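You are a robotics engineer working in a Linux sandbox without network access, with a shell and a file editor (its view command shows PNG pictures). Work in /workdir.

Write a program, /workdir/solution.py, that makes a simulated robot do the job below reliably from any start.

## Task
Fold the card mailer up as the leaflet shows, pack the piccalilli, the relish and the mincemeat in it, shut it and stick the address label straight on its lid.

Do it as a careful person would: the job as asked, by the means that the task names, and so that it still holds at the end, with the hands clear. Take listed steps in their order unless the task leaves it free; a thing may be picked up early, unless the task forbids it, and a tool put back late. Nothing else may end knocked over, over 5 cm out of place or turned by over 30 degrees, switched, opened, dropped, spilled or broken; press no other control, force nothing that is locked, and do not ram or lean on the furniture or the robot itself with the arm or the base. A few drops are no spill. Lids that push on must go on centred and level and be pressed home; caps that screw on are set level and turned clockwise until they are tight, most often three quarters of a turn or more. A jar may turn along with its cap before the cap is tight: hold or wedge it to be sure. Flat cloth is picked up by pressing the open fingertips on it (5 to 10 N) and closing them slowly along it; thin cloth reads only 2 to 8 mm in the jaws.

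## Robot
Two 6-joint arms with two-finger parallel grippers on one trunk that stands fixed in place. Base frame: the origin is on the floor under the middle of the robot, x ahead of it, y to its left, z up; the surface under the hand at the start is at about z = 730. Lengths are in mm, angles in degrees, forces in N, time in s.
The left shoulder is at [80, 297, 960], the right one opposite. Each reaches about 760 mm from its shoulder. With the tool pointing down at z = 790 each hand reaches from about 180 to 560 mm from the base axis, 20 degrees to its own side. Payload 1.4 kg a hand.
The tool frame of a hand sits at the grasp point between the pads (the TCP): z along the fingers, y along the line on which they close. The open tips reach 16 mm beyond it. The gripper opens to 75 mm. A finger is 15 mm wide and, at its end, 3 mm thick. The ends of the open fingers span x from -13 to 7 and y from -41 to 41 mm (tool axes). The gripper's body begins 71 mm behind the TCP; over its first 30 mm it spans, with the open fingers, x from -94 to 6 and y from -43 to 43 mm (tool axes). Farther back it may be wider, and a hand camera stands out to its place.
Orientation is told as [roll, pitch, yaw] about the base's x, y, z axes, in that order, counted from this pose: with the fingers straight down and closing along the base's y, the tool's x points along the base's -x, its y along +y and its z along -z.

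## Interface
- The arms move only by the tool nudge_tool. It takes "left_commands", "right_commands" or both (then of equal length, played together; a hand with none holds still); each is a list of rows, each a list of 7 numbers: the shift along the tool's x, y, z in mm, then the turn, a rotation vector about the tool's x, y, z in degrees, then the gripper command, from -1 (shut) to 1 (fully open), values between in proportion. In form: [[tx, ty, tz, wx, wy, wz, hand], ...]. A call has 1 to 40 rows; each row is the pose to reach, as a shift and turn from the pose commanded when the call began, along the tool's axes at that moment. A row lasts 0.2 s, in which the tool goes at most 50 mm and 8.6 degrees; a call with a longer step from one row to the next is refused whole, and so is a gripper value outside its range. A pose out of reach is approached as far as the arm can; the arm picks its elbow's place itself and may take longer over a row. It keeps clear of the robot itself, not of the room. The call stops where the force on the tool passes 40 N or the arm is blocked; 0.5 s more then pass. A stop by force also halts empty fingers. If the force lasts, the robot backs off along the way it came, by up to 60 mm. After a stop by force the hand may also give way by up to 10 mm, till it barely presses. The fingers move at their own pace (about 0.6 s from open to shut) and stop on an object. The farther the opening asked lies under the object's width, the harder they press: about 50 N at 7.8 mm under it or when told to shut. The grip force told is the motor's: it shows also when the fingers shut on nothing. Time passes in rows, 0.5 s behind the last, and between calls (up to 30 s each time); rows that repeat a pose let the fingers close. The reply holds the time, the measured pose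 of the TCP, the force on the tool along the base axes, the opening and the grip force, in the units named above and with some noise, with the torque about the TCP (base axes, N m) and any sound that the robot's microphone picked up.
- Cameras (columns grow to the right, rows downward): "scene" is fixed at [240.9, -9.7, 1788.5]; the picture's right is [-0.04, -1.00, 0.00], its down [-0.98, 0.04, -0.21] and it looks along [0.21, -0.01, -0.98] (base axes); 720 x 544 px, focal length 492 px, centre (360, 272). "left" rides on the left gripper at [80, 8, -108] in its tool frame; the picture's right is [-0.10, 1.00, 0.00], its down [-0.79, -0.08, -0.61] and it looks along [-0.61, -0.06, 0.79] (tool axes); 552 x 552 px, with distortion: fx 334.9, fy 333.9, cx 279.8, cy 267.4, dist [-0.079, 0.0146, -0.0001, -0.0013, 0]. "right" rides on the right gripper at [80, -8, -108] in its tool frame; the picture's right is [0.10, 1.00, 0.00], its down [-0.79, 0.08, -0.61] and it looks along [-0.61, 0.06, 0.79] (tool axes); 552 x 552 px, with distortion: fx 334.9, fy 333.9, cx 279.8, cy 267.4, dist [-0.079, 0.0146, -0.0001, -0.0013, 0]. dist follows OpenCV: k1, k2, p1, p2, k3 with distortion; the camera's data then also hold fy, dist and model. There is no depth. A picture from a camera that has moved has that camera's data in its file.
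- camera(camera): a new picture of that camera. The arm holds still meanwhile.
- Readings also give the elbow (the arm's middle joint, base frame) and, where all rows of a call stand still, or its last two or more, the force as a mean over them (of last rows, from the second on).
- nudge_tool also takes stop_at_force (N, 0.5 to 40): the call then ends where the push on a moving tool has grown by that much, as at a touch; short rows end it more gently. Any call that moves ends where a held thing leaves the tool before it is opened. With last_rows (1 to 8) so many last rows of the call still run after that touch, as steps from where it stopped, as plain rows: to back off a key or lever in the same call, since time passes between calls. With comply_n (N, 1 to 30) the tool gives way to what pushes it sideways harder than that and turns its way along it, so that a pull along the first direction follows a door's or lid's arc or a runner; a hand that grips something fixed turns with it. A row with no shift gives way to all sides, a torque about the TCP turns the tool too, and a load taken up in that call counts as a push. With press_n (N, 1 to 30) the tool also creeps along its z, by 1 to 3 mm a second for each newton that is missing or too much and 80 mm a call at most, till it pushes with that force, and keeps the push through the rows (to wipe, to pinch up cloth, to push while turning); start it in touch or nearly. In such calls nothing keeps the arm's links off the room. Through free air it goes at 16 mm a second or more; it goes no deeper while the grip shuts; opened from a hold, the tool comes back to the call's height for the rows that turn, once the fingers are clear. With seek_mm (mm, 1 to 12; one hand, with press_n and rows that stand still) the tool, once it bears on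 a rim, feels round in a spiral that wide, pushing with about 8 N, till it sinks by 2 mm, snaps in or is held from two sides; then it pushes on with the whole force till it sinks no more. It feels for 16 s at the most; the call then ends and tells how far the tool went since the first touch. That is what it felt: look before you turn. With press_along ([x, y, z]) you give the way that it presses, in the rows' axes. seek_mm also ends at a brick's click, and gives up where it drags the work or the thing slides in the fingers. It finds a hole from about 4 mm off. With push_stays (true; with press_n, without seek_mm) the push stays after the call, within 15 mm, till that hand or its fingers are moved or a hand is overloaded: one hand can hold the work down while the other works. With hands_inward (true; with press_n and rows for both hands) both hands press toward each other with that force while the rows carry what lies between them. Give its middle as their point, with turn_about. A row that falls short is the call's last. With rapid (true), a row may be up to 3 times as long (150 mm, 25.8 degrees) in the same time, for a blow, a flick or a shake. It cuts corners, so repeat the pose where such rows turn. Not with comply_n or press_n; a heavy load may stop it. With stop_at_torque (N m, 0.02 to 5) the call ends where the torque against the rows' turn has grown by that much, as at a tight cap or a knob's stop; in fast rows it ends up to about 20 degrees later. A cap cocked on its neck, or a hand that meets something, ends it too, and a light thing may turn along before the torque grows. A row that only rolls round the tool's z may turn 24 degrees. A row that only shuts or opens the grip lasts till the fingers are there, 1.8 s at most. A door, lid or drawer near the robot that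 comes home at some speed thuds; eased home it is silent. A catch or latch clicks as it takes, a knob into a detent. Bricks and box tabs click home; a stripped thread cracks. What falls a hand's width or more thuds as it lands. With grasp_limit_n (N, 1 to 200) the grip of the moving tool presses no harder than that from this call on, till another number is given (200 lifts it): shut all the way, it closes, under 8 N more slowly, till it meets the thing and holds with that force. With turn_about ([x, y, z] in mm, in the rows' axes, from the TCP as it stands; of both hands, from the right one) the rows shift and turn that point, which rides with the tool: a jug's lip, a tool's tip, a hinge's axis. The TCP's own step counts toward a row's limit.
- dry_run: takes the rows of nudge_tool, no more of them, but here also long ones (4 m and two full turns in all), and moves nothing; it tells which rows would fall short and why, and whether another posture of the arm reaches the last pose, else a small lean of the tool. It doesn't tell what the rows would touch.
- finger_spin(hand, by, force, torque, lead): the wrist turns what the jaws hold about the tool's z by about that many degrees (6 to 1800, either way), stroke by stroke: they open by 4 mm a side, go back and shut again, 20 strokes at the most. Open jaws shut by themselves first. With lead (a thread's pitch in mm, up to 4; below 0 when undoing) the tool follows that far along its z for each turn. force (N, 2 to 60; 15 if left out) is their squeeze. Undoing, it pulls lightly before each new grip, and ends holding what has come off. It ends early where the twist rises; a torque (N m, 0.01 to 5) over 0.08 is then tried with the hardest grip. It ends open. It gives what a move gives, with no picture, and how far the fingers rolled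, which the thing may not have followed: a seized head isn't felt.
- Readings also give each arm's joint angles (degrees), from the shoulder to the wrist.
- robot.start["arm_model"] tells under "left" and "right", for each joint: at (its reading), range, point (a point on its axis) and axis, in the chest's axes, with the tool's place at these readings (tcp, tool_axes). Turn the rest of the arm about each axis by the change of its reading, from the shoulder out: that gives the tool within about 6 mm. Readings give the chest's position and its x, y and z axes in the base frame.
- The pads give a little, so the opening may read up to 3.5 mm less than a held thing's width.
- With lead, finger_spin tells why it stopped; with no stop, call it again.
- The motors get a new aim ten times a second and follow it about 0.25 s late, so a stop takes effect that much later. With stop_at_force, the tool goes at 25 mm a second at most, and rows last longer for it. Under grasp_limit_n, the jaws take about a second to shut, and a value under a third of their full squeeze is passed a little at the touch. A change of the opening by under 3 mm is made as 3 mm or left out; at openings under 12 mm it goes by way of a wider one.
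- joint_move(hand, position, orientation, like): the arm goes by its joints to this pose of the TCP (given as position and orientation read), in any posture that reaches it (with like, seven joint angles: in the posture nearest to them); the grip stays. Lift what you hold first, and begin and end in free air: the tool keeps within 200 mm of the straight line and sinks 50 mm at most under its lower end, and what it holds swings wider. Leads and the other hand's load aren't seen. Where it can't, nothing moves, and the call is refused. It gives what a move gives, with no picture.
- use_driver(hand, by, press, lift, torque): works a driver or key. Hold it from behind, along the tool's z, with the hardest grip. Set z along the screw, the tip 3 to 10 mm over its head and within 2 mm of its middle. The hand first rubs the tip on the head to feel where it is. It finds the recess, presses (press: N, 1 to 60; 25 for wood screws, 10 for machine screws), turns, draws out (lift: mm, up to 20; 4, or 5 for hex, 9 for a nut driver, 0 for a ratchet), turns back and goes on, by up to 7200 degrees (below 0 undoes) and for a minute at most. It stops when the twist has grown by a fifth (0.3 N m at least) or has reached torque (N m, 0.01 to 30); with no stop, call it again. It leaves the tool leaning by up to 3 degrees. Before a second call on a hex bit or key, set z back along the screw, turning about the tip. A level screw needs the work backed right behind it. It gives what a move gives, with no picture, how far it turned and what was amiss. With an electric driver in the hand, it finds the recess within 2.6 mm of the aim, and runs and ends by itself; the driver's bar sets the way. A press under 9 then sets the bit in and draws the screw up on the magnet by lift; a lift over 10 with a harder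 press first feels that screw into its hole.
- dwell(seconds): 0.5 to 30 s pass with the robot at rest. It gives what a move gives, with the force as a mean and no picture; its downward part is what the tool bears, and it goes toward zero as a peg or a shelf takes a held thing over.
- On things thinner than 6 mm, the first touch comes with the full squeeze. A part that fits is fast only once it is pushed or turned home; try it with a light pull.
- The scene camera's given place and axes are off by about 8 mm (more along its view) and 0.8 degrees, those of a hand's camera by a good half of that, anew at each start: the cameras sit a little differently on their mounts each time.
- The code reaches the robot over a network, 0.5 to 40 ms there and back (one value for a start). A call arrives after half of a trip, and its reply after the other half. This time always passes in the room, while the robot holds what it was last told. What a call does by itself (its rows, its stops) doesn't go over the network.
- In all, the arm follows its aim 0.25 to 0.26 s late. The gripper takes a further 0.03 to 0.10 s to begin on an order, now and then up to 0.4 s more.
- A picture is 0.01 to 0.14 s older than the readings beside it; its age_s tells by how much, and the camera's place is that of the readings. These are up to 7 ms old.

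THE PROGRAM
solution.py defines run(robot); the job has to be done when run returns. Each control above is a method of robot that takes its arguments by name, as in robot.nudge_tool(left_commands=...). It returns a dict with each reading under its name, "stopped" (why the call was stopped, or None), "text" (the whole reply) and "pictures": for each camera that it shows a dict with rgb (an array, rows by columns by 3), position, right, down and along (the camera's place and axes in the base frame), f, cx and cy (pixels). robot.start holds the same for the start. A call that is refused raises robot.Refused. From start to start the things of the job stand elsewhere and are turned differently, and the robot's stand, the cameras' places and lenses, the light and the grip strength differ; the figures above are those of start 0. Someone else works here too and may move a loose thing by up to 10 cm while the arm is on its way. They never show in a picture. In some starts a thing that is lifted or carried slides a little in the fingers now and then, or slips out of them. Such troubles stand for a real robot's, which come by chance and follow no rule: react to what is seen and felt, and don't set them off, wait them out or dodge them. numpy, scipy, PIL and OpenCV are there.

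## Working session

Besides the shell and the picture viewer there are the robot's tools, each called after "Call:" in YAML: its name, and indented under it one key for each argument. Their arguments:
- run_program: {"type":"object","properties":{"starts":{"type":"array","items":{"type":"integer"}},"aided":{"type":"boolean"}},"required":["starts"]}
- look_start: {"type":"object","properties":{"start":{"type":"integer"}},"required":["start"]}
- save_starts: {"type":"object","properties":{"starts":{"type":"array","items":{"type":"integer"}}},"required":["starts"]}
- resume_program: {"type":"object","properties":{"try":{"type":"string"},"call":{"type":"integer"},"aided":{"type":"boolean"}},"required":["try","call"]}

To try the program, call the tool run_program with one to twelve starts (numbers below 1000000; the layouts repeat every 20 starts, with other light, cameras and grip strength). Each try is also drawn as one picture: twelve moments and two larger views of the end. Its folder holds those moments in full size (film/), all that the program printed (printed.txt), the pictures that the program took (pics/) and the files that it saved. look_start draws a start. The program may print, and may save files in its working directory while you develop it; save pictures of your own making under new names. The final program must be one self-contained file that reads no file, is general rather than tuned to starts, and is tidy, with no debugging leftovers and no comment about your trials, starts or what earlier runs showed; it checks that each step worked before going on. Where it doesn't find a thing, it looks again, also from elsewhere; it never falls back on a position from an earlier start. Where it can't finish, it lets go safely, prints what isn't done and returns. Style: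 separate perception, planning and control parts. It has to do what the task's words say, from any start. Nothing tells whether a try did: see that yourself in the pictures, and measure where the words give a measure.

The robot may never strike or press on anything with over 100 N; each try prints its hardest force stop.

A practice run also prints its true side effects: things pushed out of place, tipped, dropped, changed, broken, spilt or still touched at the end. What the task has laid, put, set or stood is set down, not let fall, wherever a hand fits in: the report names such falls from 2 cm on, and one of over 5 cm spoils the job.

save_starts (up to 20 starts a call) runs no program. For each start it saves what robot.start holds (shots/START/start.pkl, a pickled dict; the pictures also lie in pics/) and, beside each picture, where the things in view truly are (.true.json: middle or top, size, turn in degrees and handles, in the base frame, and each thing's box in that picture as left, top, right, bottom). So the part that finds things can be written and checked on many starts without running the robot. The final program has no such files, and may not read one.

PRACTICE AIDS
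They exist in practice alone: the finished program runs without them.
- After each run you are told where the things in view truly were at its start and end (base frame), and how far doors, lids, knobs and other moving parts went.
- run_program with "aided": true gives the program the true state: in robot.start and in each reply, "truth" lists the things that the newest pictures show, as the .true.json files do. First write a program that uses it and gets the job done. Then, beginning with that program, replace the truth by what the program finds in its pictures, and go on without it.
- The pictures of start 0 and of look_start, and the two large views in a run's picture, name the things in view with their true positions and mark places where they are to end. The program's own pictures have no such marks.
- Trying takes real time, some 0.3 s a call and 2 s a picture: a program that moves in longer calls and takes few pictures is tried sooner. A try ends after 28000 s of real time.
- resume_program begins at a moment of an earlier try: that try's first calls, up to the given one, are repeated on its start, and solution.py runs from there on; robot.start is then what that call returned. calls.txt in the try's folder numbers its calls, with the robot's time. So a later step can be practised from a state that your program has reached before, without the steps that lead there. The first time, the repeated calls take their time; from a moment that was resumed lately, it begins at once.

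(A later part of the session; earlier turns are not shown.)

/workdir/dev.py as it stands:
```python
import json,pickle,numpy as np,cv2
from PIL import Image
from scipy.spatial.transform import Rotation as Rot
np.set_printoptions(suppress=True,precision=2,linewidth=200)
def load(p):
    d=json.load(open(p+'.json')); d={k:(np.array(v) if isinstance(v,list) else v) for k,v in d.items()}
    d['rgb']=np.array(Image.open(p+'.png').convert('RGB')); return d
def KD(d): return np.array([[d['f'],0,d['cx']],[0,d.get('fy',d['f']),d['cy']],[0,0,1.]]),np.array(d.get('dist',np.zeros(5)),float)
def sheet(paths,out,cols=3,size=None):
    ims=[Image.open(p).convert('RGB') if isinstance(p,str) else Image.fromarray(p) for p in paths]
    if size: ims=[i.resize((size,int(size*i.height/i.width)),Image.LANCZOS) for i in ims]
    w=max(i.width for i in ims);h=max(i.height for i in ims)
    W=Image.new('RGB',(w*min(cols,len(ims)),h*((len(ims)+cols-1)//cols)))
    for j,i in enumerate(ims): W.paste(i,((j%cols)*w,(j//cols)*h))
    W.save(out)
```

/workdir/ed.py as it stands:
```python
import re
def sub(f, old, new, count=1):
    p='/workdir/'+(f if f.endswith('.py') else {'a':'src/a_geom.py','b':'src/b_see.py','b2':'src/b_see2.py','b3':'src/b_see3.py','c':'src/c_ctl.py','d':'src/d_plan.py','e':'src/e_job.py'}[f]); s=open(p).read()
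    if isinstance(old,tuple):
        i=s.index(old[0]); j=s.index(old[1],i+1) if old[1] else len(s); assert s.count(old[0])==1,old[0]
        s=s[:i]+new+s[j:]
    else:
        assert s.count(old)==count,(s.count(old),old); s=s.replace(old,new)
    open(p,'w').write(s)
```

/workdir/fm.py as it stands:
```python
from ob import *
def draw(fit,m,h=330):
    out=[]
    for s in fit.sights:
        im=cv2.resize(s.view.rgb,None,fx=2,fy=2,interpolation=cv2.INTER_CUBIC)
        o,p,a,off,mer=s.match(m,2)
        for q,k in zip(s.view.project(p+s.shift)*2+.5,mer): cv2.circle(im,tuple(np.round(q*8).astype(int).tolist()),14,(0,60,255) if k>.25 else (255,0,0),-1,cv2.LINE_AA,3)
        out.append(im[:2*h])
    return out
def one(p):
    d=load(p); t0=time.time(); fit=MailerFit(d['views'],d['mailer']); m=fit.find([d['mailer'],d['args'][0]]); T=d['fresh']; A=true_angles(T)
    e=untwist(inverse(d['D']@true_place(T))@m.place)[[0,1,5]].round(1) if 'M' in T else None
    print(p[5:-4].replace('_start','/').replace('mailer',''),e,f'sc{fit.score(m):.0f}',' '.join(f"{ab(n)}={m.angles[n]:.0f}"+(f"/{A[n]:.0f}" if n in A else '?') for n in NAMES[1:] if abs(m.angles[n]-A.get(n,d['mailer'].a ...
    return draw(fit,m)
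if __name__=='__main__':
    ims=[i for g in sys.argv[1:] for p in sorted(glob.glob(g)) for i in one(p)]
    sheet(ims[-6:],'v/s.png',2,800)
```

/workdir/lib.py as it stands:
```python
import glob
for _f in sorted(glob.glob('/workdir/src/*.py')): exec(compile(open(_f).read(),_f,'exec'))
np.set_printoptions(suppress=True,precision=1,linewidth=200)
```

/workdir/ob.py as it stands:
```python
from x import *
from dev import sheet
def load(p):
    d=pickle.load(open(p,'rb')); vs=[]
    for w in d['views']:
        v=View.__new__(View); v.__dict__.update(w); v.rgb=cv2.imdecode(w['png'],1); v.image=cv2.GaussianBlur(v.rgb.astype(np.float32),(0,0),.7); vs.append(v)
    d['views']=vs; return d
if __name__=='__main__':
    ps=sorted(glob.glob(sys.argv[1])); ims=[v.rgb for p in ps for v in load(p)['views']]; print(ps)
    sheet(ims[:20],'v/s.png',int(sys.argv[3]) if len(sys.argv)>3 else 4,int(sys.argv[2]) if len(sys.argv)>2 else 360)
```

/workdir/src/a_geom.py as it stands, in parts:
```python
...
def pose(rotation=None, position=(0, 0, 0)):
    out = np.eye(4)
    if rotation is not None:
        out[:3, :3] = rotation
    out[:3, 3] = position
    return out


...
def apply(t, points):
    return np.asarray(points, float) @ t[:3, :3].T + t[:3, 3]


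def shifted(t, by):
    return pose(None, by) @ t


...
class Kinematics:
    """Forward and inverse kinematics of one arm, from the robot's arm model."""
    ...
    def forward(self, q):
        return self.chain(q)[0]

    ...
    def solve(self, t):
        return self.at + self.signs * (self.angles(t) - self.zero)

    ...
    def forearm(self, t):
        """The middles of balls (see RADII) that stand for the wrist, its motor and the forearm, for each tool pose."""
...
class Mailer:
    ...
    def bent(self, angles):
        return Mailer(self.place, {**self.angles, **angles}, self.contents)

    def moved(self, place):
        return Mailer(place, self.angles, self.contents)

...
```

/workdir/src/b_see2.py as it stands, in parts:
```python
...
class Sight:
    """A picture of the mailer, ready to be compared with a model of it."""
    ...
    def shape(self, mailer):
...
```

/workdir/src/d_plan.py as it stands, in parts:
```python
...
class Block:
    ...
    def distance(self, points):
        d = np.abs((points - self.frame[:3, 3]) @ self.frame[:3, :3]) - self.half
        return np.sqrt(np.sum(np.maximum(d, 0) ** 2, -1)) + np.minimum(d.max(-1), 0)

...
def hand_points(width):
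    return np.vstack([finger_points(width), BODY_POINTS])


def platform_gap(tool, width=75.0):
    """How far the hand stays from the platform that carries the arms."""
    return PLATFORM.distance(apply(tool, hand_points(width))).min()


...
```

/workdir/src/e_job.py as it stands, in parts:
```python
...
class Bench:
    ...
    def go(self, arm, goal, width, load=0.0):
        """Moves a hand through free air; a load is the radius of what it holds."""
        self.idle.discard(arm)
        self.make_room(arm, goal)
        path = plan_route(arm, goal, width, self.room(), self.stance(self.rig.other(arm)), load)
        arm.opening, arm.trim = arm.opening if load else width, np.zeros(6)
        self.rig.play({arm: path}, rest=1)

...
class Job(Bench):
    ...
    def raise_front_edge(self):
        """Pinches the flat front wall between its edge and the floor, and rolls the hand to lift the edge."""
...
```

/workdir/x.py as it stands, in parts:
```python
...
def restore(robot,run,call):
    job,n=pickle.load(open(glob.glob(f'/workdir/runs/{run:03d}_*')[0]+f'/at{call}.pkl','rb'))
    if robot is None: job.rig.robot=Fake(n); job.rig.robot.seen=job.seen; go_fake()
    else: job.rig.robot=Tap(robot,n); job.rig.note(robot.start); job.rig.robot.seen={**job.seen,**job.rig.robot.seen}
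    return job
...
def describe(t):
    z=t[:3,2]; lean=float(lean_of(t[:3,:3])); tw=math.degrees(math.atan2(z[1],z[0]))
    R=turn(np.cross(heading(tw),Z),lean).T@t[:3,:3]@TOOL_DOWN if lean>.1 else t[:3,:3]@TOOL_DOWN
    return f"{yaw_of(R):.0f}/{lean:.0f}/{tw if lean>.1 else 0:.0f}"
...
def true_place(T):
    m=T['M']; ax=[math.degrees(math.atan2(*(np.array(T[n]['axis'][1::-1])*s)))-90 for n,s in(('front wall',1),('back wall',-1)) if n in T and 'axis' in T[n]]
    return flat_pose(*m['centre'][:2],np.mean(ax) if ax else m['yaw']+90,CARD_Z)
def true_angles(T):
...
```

Call:
run_program:
  starts: [1,7,12,3]
  aided: true

```text
start 1: the program ran to its end; ended at 304 s after 132 calls; force stops 0; side effects: none; picture: runs/079_start1/film.png
truly, at the start (base frame, mm): card mailer middle [290.0, -125.0, 740.0], turned -90.0 degrees; piccalilli middle [212.0, 118.0, 758.0], turned -69.0 degrees; card mailer inside top [294.0, -125.0, 742.0], turned -90.0 degrees; relish middle [216.0, 194.0, 758.0], turned 151.0 degrees; mincemeat middle [531.0, 205.0, 758.0], turned 2.0 degrees; address label middle [408.0, -460.0, 814.0], turned -90.0 degrees; card mailer left inner wall middle [289.0, 51.0, 740.0], turned to -0.0 degrees (shut 90.0, open 0.0); card mailer left wall top middle [290.0, 22.0, 740.0], turned to -0.0 degrees (shut 90.0, open 0.0); card mailer left outer wall middle [290.0, -8.0, 740.0], turned to 0.0 degrees (shut 90.0, open 0.0); card mailer left back ear middle [366.0, -15.0, 740.0], turned to 0.0 degrees (shut 90.0, open 0.0); card mailer left front ear middle [213.0, -16.0, 740.0], turned to -0.0 degrees (shut 90.0, open 0.0); card mailer left lid wing middle [445.0, -26.0, 740.0], turned to 0.0 degrees (shut 90.0, open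 0.0); card mailer back wall middle [368.0, -125.0, 740.0], turned to -0.0 degrees (shut 90.0, open 0.0); card mailer right outer wall middle [291.0, -243.0, 740.0], turned to 0.0 degrees (shut 90.0, open 0.0); card mailer front wall middle [213.0, -126.0, 740.0], turned to 0.0 degrees (shut 90.0, open 0.0); parcel project board middle [357.0, -125.0, 734.0], turned -90.0 degrees
truly, at the end (base frame, mm): card mailer middle [342.0, -127.0, 740.0], turned -89.0 degrees; piccalilli middle [351.0, 255.0, 758.0], turned -69.0 degrees; card mailer inside top [346.0, -127.0, 742.0], turned -89.0 degrees; relish middle [442.0, 258.0, 758.0], turned -179.0 degrees; mincemeat middle [531.0, 205.0, 758.0], turned 2.0 degrees; address label middle [408.0, -460.0, 814.0], turned -90.0 degrees; card mailer left wall top middle [340.0, 21.0, 740.0], turned to 0.0 degrees (shut 90.0, open 0.0); card mailer left inner wall middle [340.0, 50.0, 740.0], turned to 0.0 degrees (shut 90.0, open 0.0); card mailer right wall top middle [344.0, -274.0, 741.0], turned to -0.0 degrees (shut 90.0, open 0.0); card mailer right inner wall middle [344.0, -303.0, 741.0], turned to -0.0 degrees (shut 90.0, open 0.0); card mailer left outer wall middle [340.0, -9.0, 740.0], turned to 0.0 degrees (shut 90.0, open 0.0); card mailer right outer wall middle [344.0, -244.0, 741.0], turned to 0.0 degrees (shut 90.0, open 0.0); card mailer left back ear middle [417.0, -16.0, 741.0], turned to 0.0 degrees (shut 90.0, open 0.0); card mailer right back ear middle [420.0, -235.0, 741.0], turned to 0.0 degrees (shut 90.0, open 0.0); card mailer left front ear middle [264.0, -18.0, 741.0], turned to 0.1 degrees (shut 90.0, open 0.0); card mailer right front ear middle [267.0, -237.0, 741.0], turned to 0.1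 degrees (shut 90.0, open 0.0)
truly, parts that move: card mailer left inner wall turns from 90 (shut) to 0 (open) degrees: -0 at the start, -0 to -0 on the way, 0 at the end; card mailer left wall top turns from 90 (shut) to 0 (open) degrees: -0 at the start, -0 to -0 on the way, 0 at the end; card mailer left outer wall turns from 90 (shut) to 0 (open) degrees: 0 at the start, 0 to 0 on the way, 0 at the end; card mailer left back ear turns from 90 (shut) to 0 (open) degrees: 0 at the start, 0 to 0 on the way, 0 at the end; card mailer left front ear turns from 90 (shut) to 0 (open) degrees: -0 at the start, -0 to 0.1 on the way, 0.1 at the end; card mailer left lid wing turns from 90 (shut) to 0 (open) degrees: 0 at the start, 0 to 0 on the way, 0 at the end; card mailer back wall turns from 90 (shut) to 0 (open) degrees: -0 at the start, -0 to -0 on the way, 0 at the end; card mailer right outer wall turns from 90 (shut) to 0 (open) degrees: 0 at the start, 0 to 0.1 on the way, 0 at the end

start 7: the program ran to its end; ended at 1224 s after 529 calls; force stops 0; side effects: none; picture: runs/079_start7/film.png
truly, at the start (base frame, mm): card mailer middle [357.0, 18.0, 740.0], turned -90.0 degrees; piccalilli middle [330.0, 373.0, 758.0], turned 3.0 degrees; card mailer inside top [361.0, 18.0, 742.0], turned -90.0 degrees; relish middle [448.0, 358.0, 758.0], turned -90.0 degrees; mincemeat middle [534.0, 308.0, 758.0], turned -75.0 degrees; address label middle [474.0, -317.0, 814.0], turned -90.0 degrees; card mailer right front ear middle [281.0, -92.0, 740.0], turned to -0.0 degrees (shut 90.0, open 0.0); card mailer front wall middle [280.0, 17.0, 740.0], turned to 0.0 degrees (shut 90.0, open 0.0); card mailer right outer wall middle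 [358.0, -100.0, 740.0], turned to 0.0 degrees (shut 90.0, open 0.0); card mailer right wall top middle [358.0, -130.0, 740.0], turned to -0.0 degrees (shut 90.0, open 0.0); card mailer right inner wall middle [358.0, -159.0, 740.0], turned to -0.0 degrees (shut 90.0, open 0.0); card mailer right back ear middle [434.0, -92.0, 740.0], turned to 0.0 degrees (shut 90.0, open 0.0); parcel project board middle [424.0, 18.0, 734.0], turned -90.0 degrees; card mailer back wall middle [436.0, 18.0, 740.0], turned to -0.0 degrees (shut 90.0, open 0.0); card mailer left front ear middle [280.0, 127.0, 740.0], turned to -0.0 degrees (shut 90.0, open 0.0); card mailer left outer wall middle [357.0, 135.0, 740.0], turned to 0.0 degrees (shut 90.0, open 0.0)
truly, at the end (base frame, mm): address label middle [429.0, -337.0, 739.0], turned -83.0 degrees; card mailer right wall top middle [390.0, -45.0, 794.0], turned to 81.3 degrees (shut 90.0, open 0.0); card mailer left wall top middle [395.0, 131.0, 793.0], turned to 91.0 degrees (shut 90.0, open 0.0); card mailer right lid wing middle [390.0, -36.0, 772.0], turned to 90.7 degrees (shut 90.0, open 0.0); card mailer right inner wall middle [390.0, -41.0, 769.0], turned to 97.9 degrees (shut 90.0, open 0.0); card mailer right outer wall middle [389.0, -48.0, 767.0], turned to 89.5 degrees (shut 90.0, open 0.0); card mailer left lid wing middle [395.0, 122.0, 772.0], turned to 90.2 degrees (shut 90.0, open 0.0); card mailer left outer wall middle [395.0, 134.0, 767.0], turned to 89.5 degrees (shut 90.0, open 0.0); card mailer left inner wall middle [394.0, 127.0, 768.0], turned to 88.2 degrees (shut 90.0, open 0.0); card mailer lid middle [393.0, 43.0, 791.0], turned to 91.5 degrees (shut 90.0, open 0.0); card mailer front wall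 middle [340.0, 44.0, 767.0], turned to 89.3 degrees (shut 90.0, open 0.0); card mailer tuck flap middle [343.0, 44.0, 766.0], turned to 88.0 degrees (shut 90.0, open 0.0); card mailer back wall middle [443.0, 42.0, 767.0], turned to 91.2 degrees (shut 90.0, open 0.0); parcel project board middle [425.0, 18.0, 734.0], turned -90.0 degrees; label feeder middle [526.0, -317.0, 776.0], turned -90.0 degrees
truly, parts that move: card mailer right front ear turns from 90 (shut) to 0 (open) degrees: -0 at the start, -1.9 to 155.8 on the way, 89.4 at the end; card mailer front wall turns from 90 (shut) to 0 (open) degrees: 0 at the start, 0 to 135.3 on the way, 89.3 at the end; card mailer right outer wall turns from 90 (shut) to 0 (open) degrees: 0 at the start, 0 to 90.5 on the way, 89.5 at the end; card mailer right wall top turns from 90 (shut) to 0 (open) degrees: -0 at the start, -0.1 to 91.5 on the way, 81.3 at the end; card mailer right inner wall turns from 90 (shut) to 0 (open) degrees: -0 at the start, -0 to 106.8 on the way, 97.9 at the end; card mailer right back ear turns from 90 (shut) to 0 (open) degrees: 0 at the start, -19.4 to 152.7 on the way, 89.5 at the end; card mailer back wall turns from 90 (shut) to 0 (open) degrees: -0 at the start, -0 to 144.6 on the way, 91.2 at the end; card mailer left front ear turns from 90 (shut) to 0 (open) degrees: -0 at the start, -1.9 to 159.6 on the way, 89.4 at the end

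start 12: the program ran to its end; ended at 876 s after 399 calls; force stops 0; side effects: none; picture: runs/079_start12/film.png
truly, at the start (base frame, mm): card mailer middle [445.0, -100.0, 740.0], turned -90.0 degrees; piccalilli middle [369.0, 154.0, 758.0], turned 127.0 degrees; card mailer inside top [449.0, -100.0, 742.0], turned -90.0 degrees; relish middle [446.0, 166.0, 758.0], turned -111.0 degrees; mincemeat middle [722.0, 193.0, 755.0], turned -115.0 degrees; address label middle [561.0, -435.0, 814.0], turned -90.0 degrees; card mailer right front ear middle [368.0, -210.0, 740.0], turned to -0.0 degrees (shut 90.0, open 0.0); card mailer right outer wall middle [445.0, -218.0, 740.0], turned to 0.0 degrees (shut 90.0, open 0.0); card mailer right wall top middle [445.0, -247.0, 740.0], turned to -0.0 degrees (shut 90.0, open 0.0); card mailer right inner wall middle [445.0, -276.0, 740.0], turned to -0.0 degrees (shut 90.0, open 0.0); card mailer front wall middle [367.0, -100.0, 740.0], turned to 0.0 degrees (shut 90.0, open 0.0); card mailer left front ear middle [368.0, 10.0, 740.0], turned to -0.0 degrees (shut 90.0, open 0.0); card mailer right back ear middle [522.0, -210.0, 740.0], turned to 0.0 degrees (shut 90.0, open 0.0); card mailer left inner wall middle [445.0, 76.0, 740.0], turned to -0.0 degrees (shut 90.0, open 0.0); card mailer left wall top middle [445.0, 47.0, 740.0], turned to -0.0 degrees (shut 90.0, open 0.0); card mailer left outer wall middle [445.0, 17.0, 740.0], turned to 0.0 degrees (shut 90.0, open 0.0)
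truly, at the end (base frame, mm): card mailer middle [372.0, -2.0, 740.0], turned -90.0 degrees; piccalilli middle [384.0, 3.0, 761.0], turned 136.0 degrees; card mailer inside top [376.0, -2.0, 742.0], turned -90.0 degrees; relish middle [365.0, -41.0, 761.0], turned 159.0 degrees; mincemeat middle [771.0, 159.0, 749.0], turned 26.0 degrees; address label middle [561.0, -435.0, 814.0], turned -90.0 degrees; card mailer left lid wing middle [444.0, 97.0, 840.0], turned to 0.0 degrees (shut 90.0, open 0.0); card mailer right lid wing middle [445.0, -100.0, 840.0], turned to -0.7 degrees (shut 90.0, open 0.0); card mailer tuck flap middle [475.0, -2.0, 905.0], turned to -1.4 degrees (shut 90.0, open 0.0); card mailer right wall top middle [372.0, -89.0, 794.0], turned to 81.6 degrees (shut 90.0, open 0.0); card mailer left wall top middle [371.0, 86.0, 793.0], turned to 90.8 degrees (shut 90.0, open 0.0); card mailer lid middle [444.0, -2.0, 839.0], turned to -23.5 degrees (shut 90.0, open 0.0); card mailer right inner wall middle [372.0, -86.0, 769.0], turned to 97.5 degrees (shut 90.0, open 0.0); card mailer right outer wall middle [372.0, -93.0, 767.0], turned to 89.5 degrees (shut 90.0, open 0.0); card mailer left outer wall middle [371.0, 89.0, 767.0], turned to 89.5 degrees (shut 90.0, open 0.0); card mailer left inner wall middle [371.0, 82.0, 768.0], turned to 88.4 degrees (shut 90.0, open 0.0)
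truly, parts that move: card mailer right front ear turns from 90 (shut) to 0 (open) degrees: -0 at the start, -1.2 to 160.3 on the way, 89.4 at the end; card mailer right outer wall turns from 90 (shut) to 0 (open) degrees: 0 at the start, 0 to 90.6 on the way, 89.5 at the end; card mailer right wall top turns from 90 (shut) to 0 (open) degrees: -0 at the start, -0 to 91.2 on the way, 81.6 at the end; card mailer right inner wall turns from 90 (shut) to 0 (open) degrees: -0 at the start, -0 to 108.5 on the way, 97.5 at the end; card mailer front wall turns from 90 (shut) to 0 (open) degrees: 0 at the start, 0 to 134.8 on the way, 89.3 at the end; card mailer left front ear turns from 90 (shut) to 0 (open) degrees: -0 at the start, -1.2 to 156.8 on the way, 89.4 at the end; card mailer right back ear turns from 90 (shut) to 0 (open) degrees: 0 at the start, -20.2 to 153 on the way, 89.4 at the end; card mailer left inner wall turns from 90 (shut) to 0 (open) degrees: -0 at the start, -0 to 108.3 on the way, 88.4 at the end
Could not pack the mincemeat: the mincemeat has been moved.
Could not pack the mincemeat: the mincemeat is out of reach.

start 3: the program ran to its end; ended at 1232 s after 549 calls; force stops 0; side effects: none; picture: runs/079_start3/film.png
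truly, at the start (base frame, mm): card mailer middle [349.0, -8.0, 740.0], turned -91.0 degrees; piccalilli middle [260.0, 202.0, 758.0], turned 142.0 degrees; card mailer inside top [353.0, -8.0, 742.0], turned -91.0 degrees; relish middle [445.0, 331.0, 758.0], turned -91.0 degrees; mincemeat middle [607.0, 319.0, 758.0], turned 10.0 degrees; address label middle [460.0, -344.0, 814.0], turned -91.0 degrees; card mailer right outer wall middle [347.0, -125.0, 740.0], turned to 0.0 degrees (shut 90.0, open 0.0); card mailer right front ear middle [270.0, -116.0, 740.0], turned to -0.0 degrees (shut 90.0, open 0.0); card mailer right wall top middle [346.0, -155.0, 740.0], turned to -0.0 degrees (shut 90.0, open 0.0); card mailer front wall middle [271.0, -6.0, 740.0], turned to 0.0 degrees (shut 90.0, open 0.0); card mailer right inner wall middle [346.0, -184.0, 740.0], turned to -0.0 degrees (shut 90.0, open 0.0); card mailer right back ear middle [424.0, -118.0, 740.0], turned to 0.0 degrees (shut 90.0, open 0.0); card mailer back wall middle [427.0, -9.0, 740.0], turned to -0.0 degrees (shut 90.0, open 0.0); parcel project board middle [416.0, -8.0, 734.0], turned -91.0 degrees; card mailer right lid wing middle [502.0, -108.0, 740.0], turned to 0.0 degrees (shut 90.0, open 0.0); card mailer left front ear middle [274.0, 103.0, 740.0], turned to -0.0 degrees (shut 90.0, open 0.0)
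truly, at the end (base frame, mm): address label middle [386.0, 15.0, 794.0], turned -93.0 degrees; card mailer left wall top middle [387.0, 126.0, 793.0], turned to 91.0 degrees (shut 90.0, open 0.0); card mailer right wall top middle [379.0, -50.0, 794.0], turned to 78.2 degrees (shut 90.0, open 0.0); card mailer left lid wing middle [388.0, 117.0, 772.0], turned to 91.4 degrees (shut 90.0, open 0.0); card mailer right lid wing middle [380.0, -41.0, 772.0], turned to 91.7 degrees (shut 90.0, open 0.0); card mailer left outer wall middle [388.0, 129.0, 767.0], turned to 89.5 degrees (shut 90.0, open 0.0); card mailer right inner wall middle [380.0, -46.0, 769.0], turned to 100.9 degrees (shut 90.0, open 0.0); card mailer left inner wall middle [387.0, 122.0, 768.0], turned to 88.2 degrees (shut 90.0, open 0.0); card mailer right outer wall middle [379.0, -53.0, 767.0], turned to 89.6 degrees (shut 90.0, open 0.0); card mailer lid middle [384.0, 38.0, 791.0], turned to 91.5 degrees (shut 90.0, open 0.0); card mailer front wall middle [332.0, 40.0, 767.0], turned to 89.3 degrees (shut 90.0, open 0.0); card mailer tuck flap middle [335.0, 40.0, 766.0], turned to 88.0 degrees (shut 90.0, open 0.0); card mailer back wall middle [434.0, 36.0, 767.0], turned to 91.1 degrees (shut 90.0, open 0.0); parcel project board middle [416.0, -9.0, 734.0], turned -91.0 degrees; label feeder middle [512.0, -345.0, 776.0], turned -91.0 degrees
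truly, parts that move: card mailer right outer wall turns from 90 (shut) to 0 (open) degrees: 0 at the start, 0 to 90.6 on the way, 89.6 at the end; card mailer right front ear turns from 90 (shut) to 0 (open) degrees: -0 at the start, -4 to 160.9 on the way, 89.5 at the end; card mailer right wall top turns from 90 (shut) to 0 (open) degrees: -0 at the start, -0.1 to 83.2 on the way, 78.2 at the end; card mailer front wall turns from 90 (shut) to 0 (open) degrees: 0 at the start, 0 to 136.5 on the way, 89.3 at the end; card mailer right inner wall turns from 90 (shut) to 0 (open) degrees: -0 at the start, -0 to 108.7 on the way, 100.9 at the end; card mailer right back ear turns from 90 (shut) to 0 (open) degrees: 0 at the start, -17 to 153.1 on the way, 89.5 at the end; card mailer back wall turns from 90 (shut) to 0 (open) degrees: -0 at the start, -0 to 143.7 on the way, 91.1 at the end; card mailer right lid wing turns from 90 (shut) to 0 (open) degrees: 0 at the start, 0 to 156.4 on the way, 91.7 at the end
```

```bash
cd /workdir && cat > lg.sh <<'EOF'
# usage: lg.sh run start [from-pattern] [to-pattern]
f=/workdir/runs/$(printf %03d $1)_start$2/log.txt
if [ -z "$3" ]; then grep -E "^STEP|^ SEE|PRINT|CRASH|HALT|^END|^ JAR|^ LABEL|call " $f | sed -E 's/ real=.*//; s/^ SEE (#[0-9]+) .*\| err/ \1 e/; s/STEP //; s/ the / /g; s/nudge_tool //; s/; commanded pose.*//' | awk '/^ #/{printf "%s",$0;next}{printf "\n%s",$0}END{print ""}' | cut -c1-150
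else sed -n "/$3/,/${4:-^END}/p" $f | grep -v "^   s " | cut -c1-140; fi
EOF
sh lg.sh 79 3; sh lg.sh 79 1 "STEP push"
```

```text
move piccalilli aside #70 t=170
 JAR piccalilli 257,205,739 true 257,205,739 tilt 0
 JAR piccalilli 352,314,739 true 352,314,739 tilt 0
raise front edge #82 t=191 #95 e -1,0,0 
raise lid #95 t=221 #109 e -1,0,0 tf~-10 lbe~4 rlw~116 VISIONFAIL
fold front wall #109 t=264 #129 e -1,0,0 lid~-3
fold back wall #129 t=313 #155 e -1,-2,0 
fold right ears #155 t=397 #178 e -1,0,0 tf~21 VISIONFAIL
fold left ears #178 t=460 #201 e -1,-1,0 
right back wall #201 t=519 #216 e 0,0,0 
fold right wall #216 t=559
   call 253 heard: click #261 e -2,-1,0 rwt~90 rin~90
lean lid back #261 t=649 #278 e -1,-1,0 rwt~90 rin~90
fold left wall #278 t=684
   call 299 heard: click #315 e -1,0,0 tf~-10 lbe~90 rwt~90 rin~90
pack piccalilli #315 t=751
 JAR piccalilli 352,314,739 true 352,314,739 tilt 0
 JAR piccalilli 383,-1,742 true 383,-1,742 tilt 0 #340 e -1,0,0 tf~-9 rwt~90 rin~90
pack relish #340 t=802
 JAR relish 440,336,739 true 440,336,739 tilt 0
 JAR relish 364,-44,742 true 364,-44,742 tilt 0 #368 e -1,-1,1 tf~-9 rwt~90 rin~90
pack mincemeat #368 t=857
 JAR mincemeat 602,326,739 true 602,326,739 tilt 0
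 JAR mincemeat 524,335,739 true 524,335,739 tilt 0
pack mincemeat #383 t=884
 JAR mincemeat 524,335,739 true 524,335,739 tilt 0
 JAR mincemeat 371,48,742 true 371,48,742 tilt 0 #409 e -2,-1,1 tf~-9 rwt~90 rin~90
fold left wing #409 t=934 #416 e 0,-2,0 rwt~90 rin~90 #442 e -1,0,0 tf~-8 rwt~90 rin~90
fold right wing #442 t=994 #450 e -2,0,0 rin~90 #476 e -2,0,1 tf~-7 rwt~90 rin~90
fold tuck flap #476 t=1059 #493 e -1,-1,1 tf~-11 rwt~90 rin~90 VISIONFAIL
shut lid #493 t=1097 #518 e 0,-1,1 tf~86 rlw~122 rwt~90 rin~90 VISIONFAIL
stick label on #518 t=1150
 LABEL 464,-339,814,0 true 464,-339,814 -91.0 0
 LABEL 464,-339,814,0 true 383,22,847 -91.0 29 #549 e 0,-1,1 tf~82 llw~107 rlw~107 rwt~90 rin~90 VISIONFAIL
END #549 t=1232
STEP push the blank #97 t=228 real=204 cpu=8
   plan r 0 |1/35/-179
  pushed t=237 r -59,-1,-1 m 3,1,2 F 1,0,-4 w70 M337,-127,741
 SEE #105 M337,-127,741 y-90 t0  | err -1,0,0 
STEP raise the front edge #105 t=249 real=227 cpu=10
   call 113 nudge_tool right hand out of reach, approached as far as the arm can: row 1 (row 1: the arm would meet the robot's body; short b
  pinched t=265 r -43,-38,-2 m 0,0,0 F 0,0,0 w62 M336,-127,740
  rolled t=270 r -45,-36,0 m -8,-1,0 F 0,0,-26 w51 M339,-127,740 y-89
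 SEE #120 M339,-127,740 y-89 t0  | err 0,0,-1 
STEP raise the front edge #120 t=278 real=261 cpu=12
   call 125 nudge_tool right hand out of reach, approached as far as the arm can: row 1 (row 1: the arm would meet the robot's body; short b
  pinched t=291 r -42,-39,-2 m 0,0,0 F 0,0,0 w63 
  rolled t=296 r -44,-36,0 m -7,-1,0 F 0,0,-26 w52 M342,-127,740
 SEE #132 M342,-127,740 y-89 t0  | err 0,0,-1 
STEP raise the front edge #132 t=304 real=294 cpu=14
HALT
END #132 t=304 real=294 ['raise the front edge'] M342,-127,740 y-89 t0  [('351,255,758', -69.0, 0), ('442,258,758', -179.0, 0), ('531,205,75
```

```bash
cd /workdir && sh lg.sh 79 7 | grep -E "FAIL|call|LABEL|JAR"; sh lg.sh 79 7 "STEP stick"; sh lg.sh 79 12 | grep -E "FAIL|call"; sh lg.sh 79 12 "STEP pack the minc"
```

```text
   call 238 heard: click
   call 239 right hand out of reach, approached as far as arm can: row 1 (row 1: arm can't take that pose from this posture; short by 0.0 mm and 5.0 d
   call 292 heard: click #308 e -1,0,0 lfe~90 rwt~90 rin~90
 JAR piccalilli 323,371,739 true 323,371,739 tilt 0
 JAR piccalilli 382,3,742 true 382,3,742 tilt 0 #333 e -1,0,0 rwt~90 rin~90
 JAR relish 441,355,739 true 441,355,739 tilt 0
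 JAR relish 365,-46,742 true 365,-46,742 tilt 0 #359 e -2,0,0 rwt~90 rin~90
 JAR mincemeat 527,304,739 true 527,304,739 tilt 0
 JAR mincemeat 368,47,742 true 368,47,742 tilt 0 #385 e -2,0,0 rwt~90 rin~90
fold tuck flap #452 t=1046 #467 e -1,0,0 tf~1 rlw~87 rwt~90 rin~90 VISIONFAIL
   call 482 stopped in row 4 (right hand): held thing left tool #497 e -1,1,0 tf~84 llw~116 rlw~116 rwt~90 rin~90 VISIONFAIL
 LABEL 462,-320,814,0 true 462,-320,814 -90.0 0
 LABEL 462,-320,814,0 true 417,-340,739 -83.0 180 #529 e -1,0,0 llw~116 rwt~90 rin~90 VISIONFAIL
STEP stick the label on #497 t=1141 real=1742 cpu=64
 LABEL 462,-320,814,0 true 462,-320,814 -90.0 0
  at t=1158 r 71,-363,64 m -5,-5,-12 F 4,2,1 w26 
  got t=1162 r 76,-360,117 m 5,-2,-4 F -1,0,1 w0 
 LABEL 462,-320,814,0 true 417,-340,739 -83.0 180
  hold t=1182 l 15,7,54 m -3,2,-1 F 0,0,-8 w0 
 SEE #529 M392,43,740 y-92 t0 lbe=89 lfe=89 lin=88 llw=90 low=90 lwt=91 lid=92 rbe=90 rin=98 rlw=91 row=90 rwt=81 | err -1,0,0 llw~116 rwt~9
END #529 t=1224 real=1846 [] M392,43,740 y-92 t0 bw=91 fw=89 lbe=89 lfe=89 lin=88 llw=90 low=90 lwt=91 lid=92 rbe=90 rfe=89 rin=98 rlw=91 ro
draw blank #143 t=313 #156 e -1,0,0 fw~7 lfe~25 VISIONFAIL
fold back wall #156 t=347 #182 e 1,-1,0 fw~14 lfe~15 VISIONFAIL
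fold right ears #182 t=430 #205 e -1,0,0 fw~1 lfe~17 rfe~9 VISIONFAIL
fold left ears #205 t=490 #228 e 0,-1,0 fw~8 lfe~16 rfe~9 VISIONFAIL
right back wall #228 t=551 #243 e -1,-1,0 fw~1 lfe~17 rfe~8 VISIONFAIL
   call 264 heard: click #279 e -1,-1,0 rwt~90 rin~90
   call 317 heard: click #333 e -1,-1,0 rwt~90 rin~90
STEP pack the mincemeat #386 t=857 real=1166 cpu=53
   plan l 252 |0/50/0 10/50/10
   plan l 20 |0/50/0 -70/50/-70
 JAR mincemeat 770,159,730 true 770,159,730 tilt 0
PRINT Could not pack the mincemeat: the mincemeat has been moved.
 SEE #397 M372,-2,740 y-90 t0 lin=88 low=90 lwt=91 lid=-24 rin=98 row=90 rwt=82 | err -1,-1,0 rwt~90 rin~90
STEP pack the mincemeat #397 t=874 real=1183 cpu=55
   plan l inf |-0/30/180 -160/30/20
   plan l inf |-0/30/180 80/30/-100
PRINT Could not pack the mincemeat: the mincemeat is out of reach.
 SEE #399 M372,-2,740 y-90 t0 lin=88 low=90 lwt=91 lid=-24 rin=98 row=90 rwt=82 | err -1,-1,0 rwt~90 rin~90
STEP pack the mincemeat #399 t=874 real=1187 cpu=57
HALT
END #399 t=874 real=1187 ['pack the mincemeat'] M372,-2,740 y-90 t0 bw=89 fw=89 lbe=89 lfe=89 lin=88 low=90 lwt=91 lid=-24 rbe=89 rfe=89 rin
```

```bash
cd /workdir && grep "call 113" runs/079_start1/log.txt; grep -n -E "^(110|111|112|113|114)\b" runs/079_start1/calls.txt | cut -c1-250; grep -E "^(49[7-9]|50[0-9]|51[0-3])\b" runs/079_start7/calls.txt | cut -c1-200; sh lg.sh 79 3 "STEP stick" | head -4; grep -A3 "STEP raise the front" runs/078_start16/log.txt | cut -c1-120; python ob.py 'runs/079_start[37]/*label*.pkl' 450 4
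```

```text
   call 113 nudge_tool right hand out of reach, approached as far as the arm can: row 1 (row 1: the arm would meet the robot's body; short by 5.0 mm and 0.0 degrees)
110:110 259.6 s nudge_tool
111:111 262.0 s nudge_tool
112:112 263.9 s nudge_tool
113:113 265.2 s nudge_tool
114:114 266.5 s joint_move
497 1141.0 s camera
498 1146.0 s nudge_tool
499 1146.1 s camera
500 1150.7 s nudge_tool
501 1151.9 s nudge_tool
502 1153.0 s nudge_tool
503 1154.2 s nudge_tool
504 1155.3 s nudge_tool
505 1156.5 s nudge_tool
506 1157.6 s nudge_tool
507 1159.0 s nudge_tool
508 1161.9 s nudge_tool
509 1168.8 s nudge_tool
510 1170.0 s nudge_tool
511 1171.1 s nudge_tool
512 1172.3 s nudge_tool
513 1172.3 s camera
STEP stick the label on #518 t=1150 real=1801 cpu=63
 LABEL 464,-339,814,0 true 464,-339,814 -91.0 0
  at t=1167 r 78,-377,76 m 1,1,0 F -1,0,0 w26 rfe=89
  got t=1171 r 75,-381,123 m 2,-3,2 F -1,0,0 w0 
['runs/079_start3/held_label0533.pkl', 'runs/079_start3/label0520.pkl', 'runs/079_start7/held_label0513.pkl', 'runs/079_start7/label0499.pkl']
```

View /workdir/v/s.png

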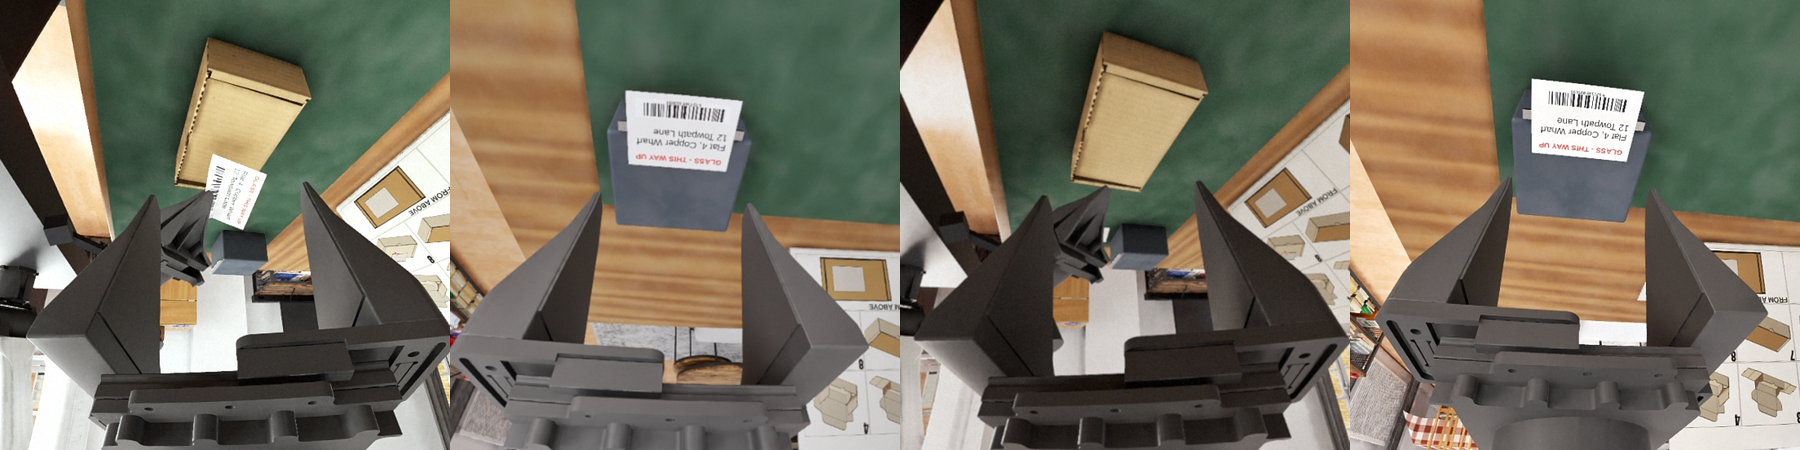

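```bash
cd /workdir && ls runs/079_start7/pics | wc -l; ls runs/079_start7/pics | tail -12; ls runs/079_start7/film; cat dev.py | head -40
```

```text
168
549_left.json
549_left.png
550_right.json
550_right.png
553_right.json
553_right.png
567_left.json
567_left.png
583_left.json
583_left.png
584_right.json
584_right.png
00_0s.png
01_39s.png
02_85s.png
03_131s.png
04_198s.png
05_277s.png
06_404s.png
07_578s.png
08_790s.png
09_925s.png
10_1088s.png
11_1224s.png
import json,pickle,numpy as np,cv2
from PIL import Image
from scipy.spatial.transform import Rotation as Rot
np.set_printoptions(suppress=True,precision=2,linewidth=200)
def load(p):
    d=json.load(open(p+'.json')); d={k:(np.array(v) if isinstance(v,list) else v) for k,v in d.items()}
    d['rgb']=np.array(Image.open(p+'.png').convert('RGB')); return d
def KD(d): return np.array([[d['f'],0,d['cx']],[0,d.get('fy',d['f']),d['cy']],[0,0,1.]]),np.array(d.get('dist',np.zeros(5)),float)
def sheet(paths,out,cols=3,size=None):
    ims=[Image.open(p).convert('RGB') if isinstance(p,str) else Image.fromarray(p) for p in paths]
    if size: ims=[i.resize((size,int(size*i.height/i.width)),Image.LANCZOS) for i in ims]
    w=max(i.width for i in ims);h=max(i.height for i in ims)
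    W=Image.new('RGB',(w*min(cols,len(ims)),h*((len(ims)+cols-1)//cols)))
    for j,i in enumerate(ims): W.paste(i,((j%cols)*w,(j//cols)*h))
    W.save(out)
```

```bash
cd /workdir && cat > t.py <<'EOF'
import x
from x import *
job=restore(None,79,105)
old=Rig.send
def send(self,commands,**o):
    for a,c in commands.items():
        t=c[-1]; P=apply(t,hand_points(a.opening)); d=PLATFORM.distance(P); b=a.kin.forearm(t[None])
        print(self.robot.n+1,describe(t),t[:3,3],'gap',d.min().round(),hand_points(a.opening)[d.argmin()],P[d.argmin()],(PLATFORM.distance(b)-Kinematics.RADII).round()[0], a.kin.solve(t).round())
    old(self,commands,**o)
Rig.send=send
job.raise_front_edge()
EOF
python t.py
```

```text
106 88/1/-103 [ 257.4 -169.5  775.3] gap 30.0 [  2.   65.5 -70. ] [ 192.2 -168.2  845.5] [ 97. 118. 140. 120. 138. 171. 201. 243. 288.] [ 42.  19. 135.  27.  91. -47.]
107 88/1/-103 [ 257.  -169.7  757.3] gap 30.0 [  2.   65.5 -70. ] [ 191.7 -168.4  827.6] [ 86. 109. 131. 105. 122. 157. 189. 233. 281.] [ 42.  23. 136.  22.  91. -47.]
108 88/6/173 [ 229.8 -171.4  740.1] gap 10.0 [  2.   65.5 -70. ] [ 172.4 -172.   816.9] [ 69.  92. 115.  88. 104. 142. 177. 224. 274.] [ 42.  26. 138.  20.  85. -46.]
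109 87/13/175 [ 213.1 -176.7  729.5] gap 6.0 [  4.   58.5 -56. ] [ 168.4 -179.1  797.1] [ 65.  89. 113.  83.  98. 134. 168. 215. 266.] [ 40.  30. 137.  22.  81. -47.]
110 87/13/176 [ 205.1 -179.   731.1] gap 6.0 [  4.  51. -56.] [ 167.6 -181.5  797. ] [ 58.  81. 104.  77.  93. 132. 168. 217. 268.] [ 41.  28. 139.  22.  81. -47.]
111 92/23/162 [ 310.3 -144.9  714.8] gap 121.0 [-72.  51. -56.] [283.1 -83.  794.5] [178. 208. 236. 185. 200. 196. 197. 211. 237.] [ 30.  48. 105.  42.  73. -64.]
112 90/25/171 [ 299.9 -155.2  739.7] gap 105.0 [  6.   51.5 -32. ] [ 266.7 -164.   790. ] [180. 208. 234. 193. 211. 206. 207. 220. 243.] [ 30.  46. 104.  50.  74. -63.]
113 88/28/177 [ 288.8 -163.9  805.1] gap 83.0 [ 7.  40.7 16. ] [ 245.1 -169.1  809.8] [196. 217. 238. 218. 240. 236. 236. 245. 264.] [ 30.  38. 102.  64.  75. -61.]
114 65/27/70 [ 344.7 -285.   947.2] gap 164.0 [ 7.  40.7 16. ] [ 307.5 -266.9  931.2] [280. 305. 330. 303. 327. 318. 313. 315. 324.] [ -4.  -1. 113.  60.  64. -67.]
```

```bash
cd /workdir && python - <<'EOF'
from ed import sub
sub('c','''        return self.kin.forward(motors + lag + self.bias + self.trim)
''','''        told = self.kin.forward(motors + lag + self.bias + self.trim)
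        leeway = max(np.linalg.norm(push) - 6, 0) / 2
        return shifted(told, np.clip(15 - platform_gap(told, self.opening), 0, leeway) * X)
''')
sub('e','self.go(arm, shifted(grasp, 45 * back), 26)','self.go(arm, shifted(grasp, 50 * back), 44)')
EOF
python fm.py runs/079_start3/mailer0109.pkl runs/079_start3/mailer0493.pkl runs/079_start12/mailer0205.pkl
```

```text
079/3/0109 [-1.5 -0.1  0.4] sc1324 tf=-10? lbe=4/0 rlw=116/0 1.5s
079/3/0493 [-0.6 -0.6  0.5] sc1103 tf=-11/50 rwt=90/78 rin=90/101 1.0s
079/12/0205 [-0.5  0.3  0.1] sc1399 fw=1/65 lfe=17/-1 rfe=9/92 1.5s
```

View /workdir/v/s.png

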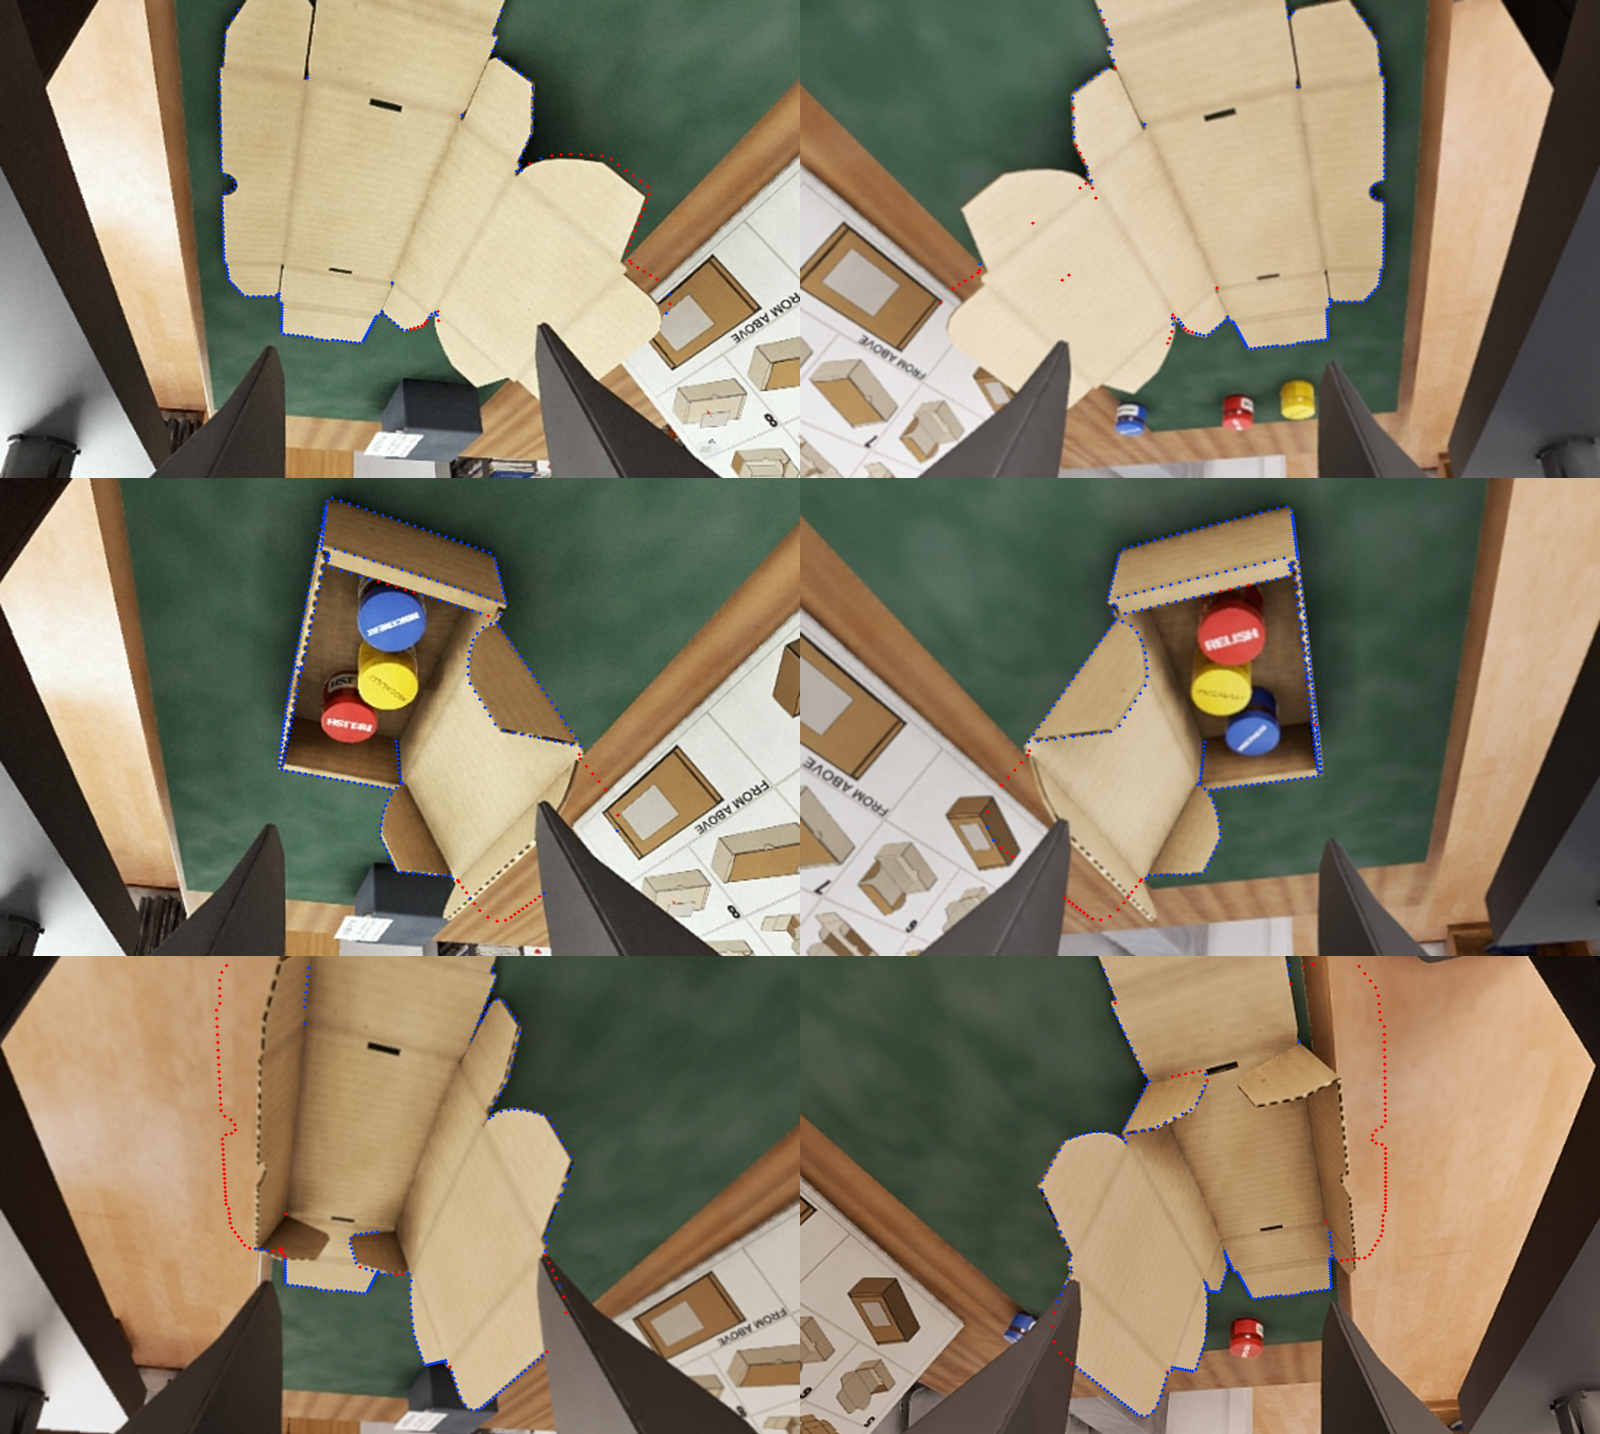

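```bash
cd /workdir && cat > t.py <<'EOF'
from fm import *
for p in ('runs/079_start3/mailer0109.pkl','runs/079_start12/mailer0205.pkl','runs/079_start7/mailer0467.pkl','runs/078_start10/mailer0121.pkl'):
    if not os.path.exists(p): p=sorted(glob.glob(p[:-8]+'*'))[1]
    d=load(p); T=d['fresh']; m=d['mailer'].moved(d['D']@true_place(T)).bent(true_angles(T))
    for v in d['views']:
        s=Sight(v,m); k=cv2.erode(cv2.resize(s.shape(m),(552,552)),np.ones((9,9)))>0; k[240:]=0
        L=np.log(v.image+10); w=L[...,0]-L[...,2]; r=L[...,0]-L[...,1]; g=v.image[...,0]
        out=''
        for lo,hi in ((30,70),(70,120),(120,170),(170,210),(210,230),(230,242),(242,256)):
            q=k&(g>=lo)&(g<hi)&(w>.1)&(w<1.1)&(r<.5)
            out+=f' {np.median(w[q]):.2f}/{np.median(r[q]):.3f}±{np.std(r[q]-np.median(r[q]/w[q])*w[q]):.3f}' if q.sum()>50 else ' '*17
        print(p[9:16],out)
d=load('runs/079_start12/mailer0205.pkl')
for v,pts in zip(d['views'],([(120,100),(140,200),(500,180),(400,310),(530,260)],[(470,100),(450,200),(40,160),(160,315),(30,240)])):
    for a,b in pts: c=v.image[b-2:b+3,a-2:a+3].mean((0,1)); L=np.log(c+10); print(c.round(),round(L[0]-L[2],2),round(L[0]-L[1],3),end=' | ')
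    print()
EOF
python t.py
```

```text
start3/  0.21/0.074±0.068 0.48/0.117±0.017 0.36/0.100±0.009 0.35/0.090±0.005 0.27/0.065±0.004 0.21/0.045±0.003                 
start3/                   0.36/0.109±0.019 0.37/0.128±0.006 0.33/0.109±0.004 0.26/0.088±0.003 0.19/0.064±0.002                 
start12  0.90/0.368±0.031 0.72/0.305±0.012 0.64/0.256±0.012 0.45/0.144±0.006 0.32/0.102±0.002                                  
start12  0.78/0.292±0.033 0.77/0.334±0.019 0.65/0.267±0.014 0.46/0.170±0.005                                                   
start7/  0.83/0.334±0.034 0.73/0.296±0.022 0.72/0.291±0.017 0.47/0.155±0.017 0.37/0.116±0.021 0.45/0.341±0.321 0.32/0.236±0.310
start7/  0.83/0.342±0.044 0.70/0.291±0.026 0.65/0.270±0.036 0.55/0.206±0.029 0.49/0.165±0.019 0.47/0.144±0.021 0.36/0.113±0.064
start10                   0.63/0.234±0.021 0.48/0.181±0.012 0.39/0.151±0.008 0.42/0.157±0.005 0.39/0.140±0.003 0.36/0.132±0.003
start10                   0.51/0.180±0.014 0.43/0.151±0.006 0.36/0.117±0.004 0.35/0.114±0.002                                  
[196. 158. 119.] 0.47 0.206 | [200. 159. 115.] 0.52 0.215 | [141.  93.  56.] 0.83 0.383 | [133. 121. 112.] 0.15 0.083 | [208. 201. 191.] 0.08 0.033 | 
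[216. 176. 139.] 0.42 0.196 | [210. 166. 121.] 0.52 0.226 | [143.  94.  56.] 0.83 0.385 | [68. 57. 50.] 0.26 0.164 | [189. 174. 162.] 0.15 0.077 | 
```

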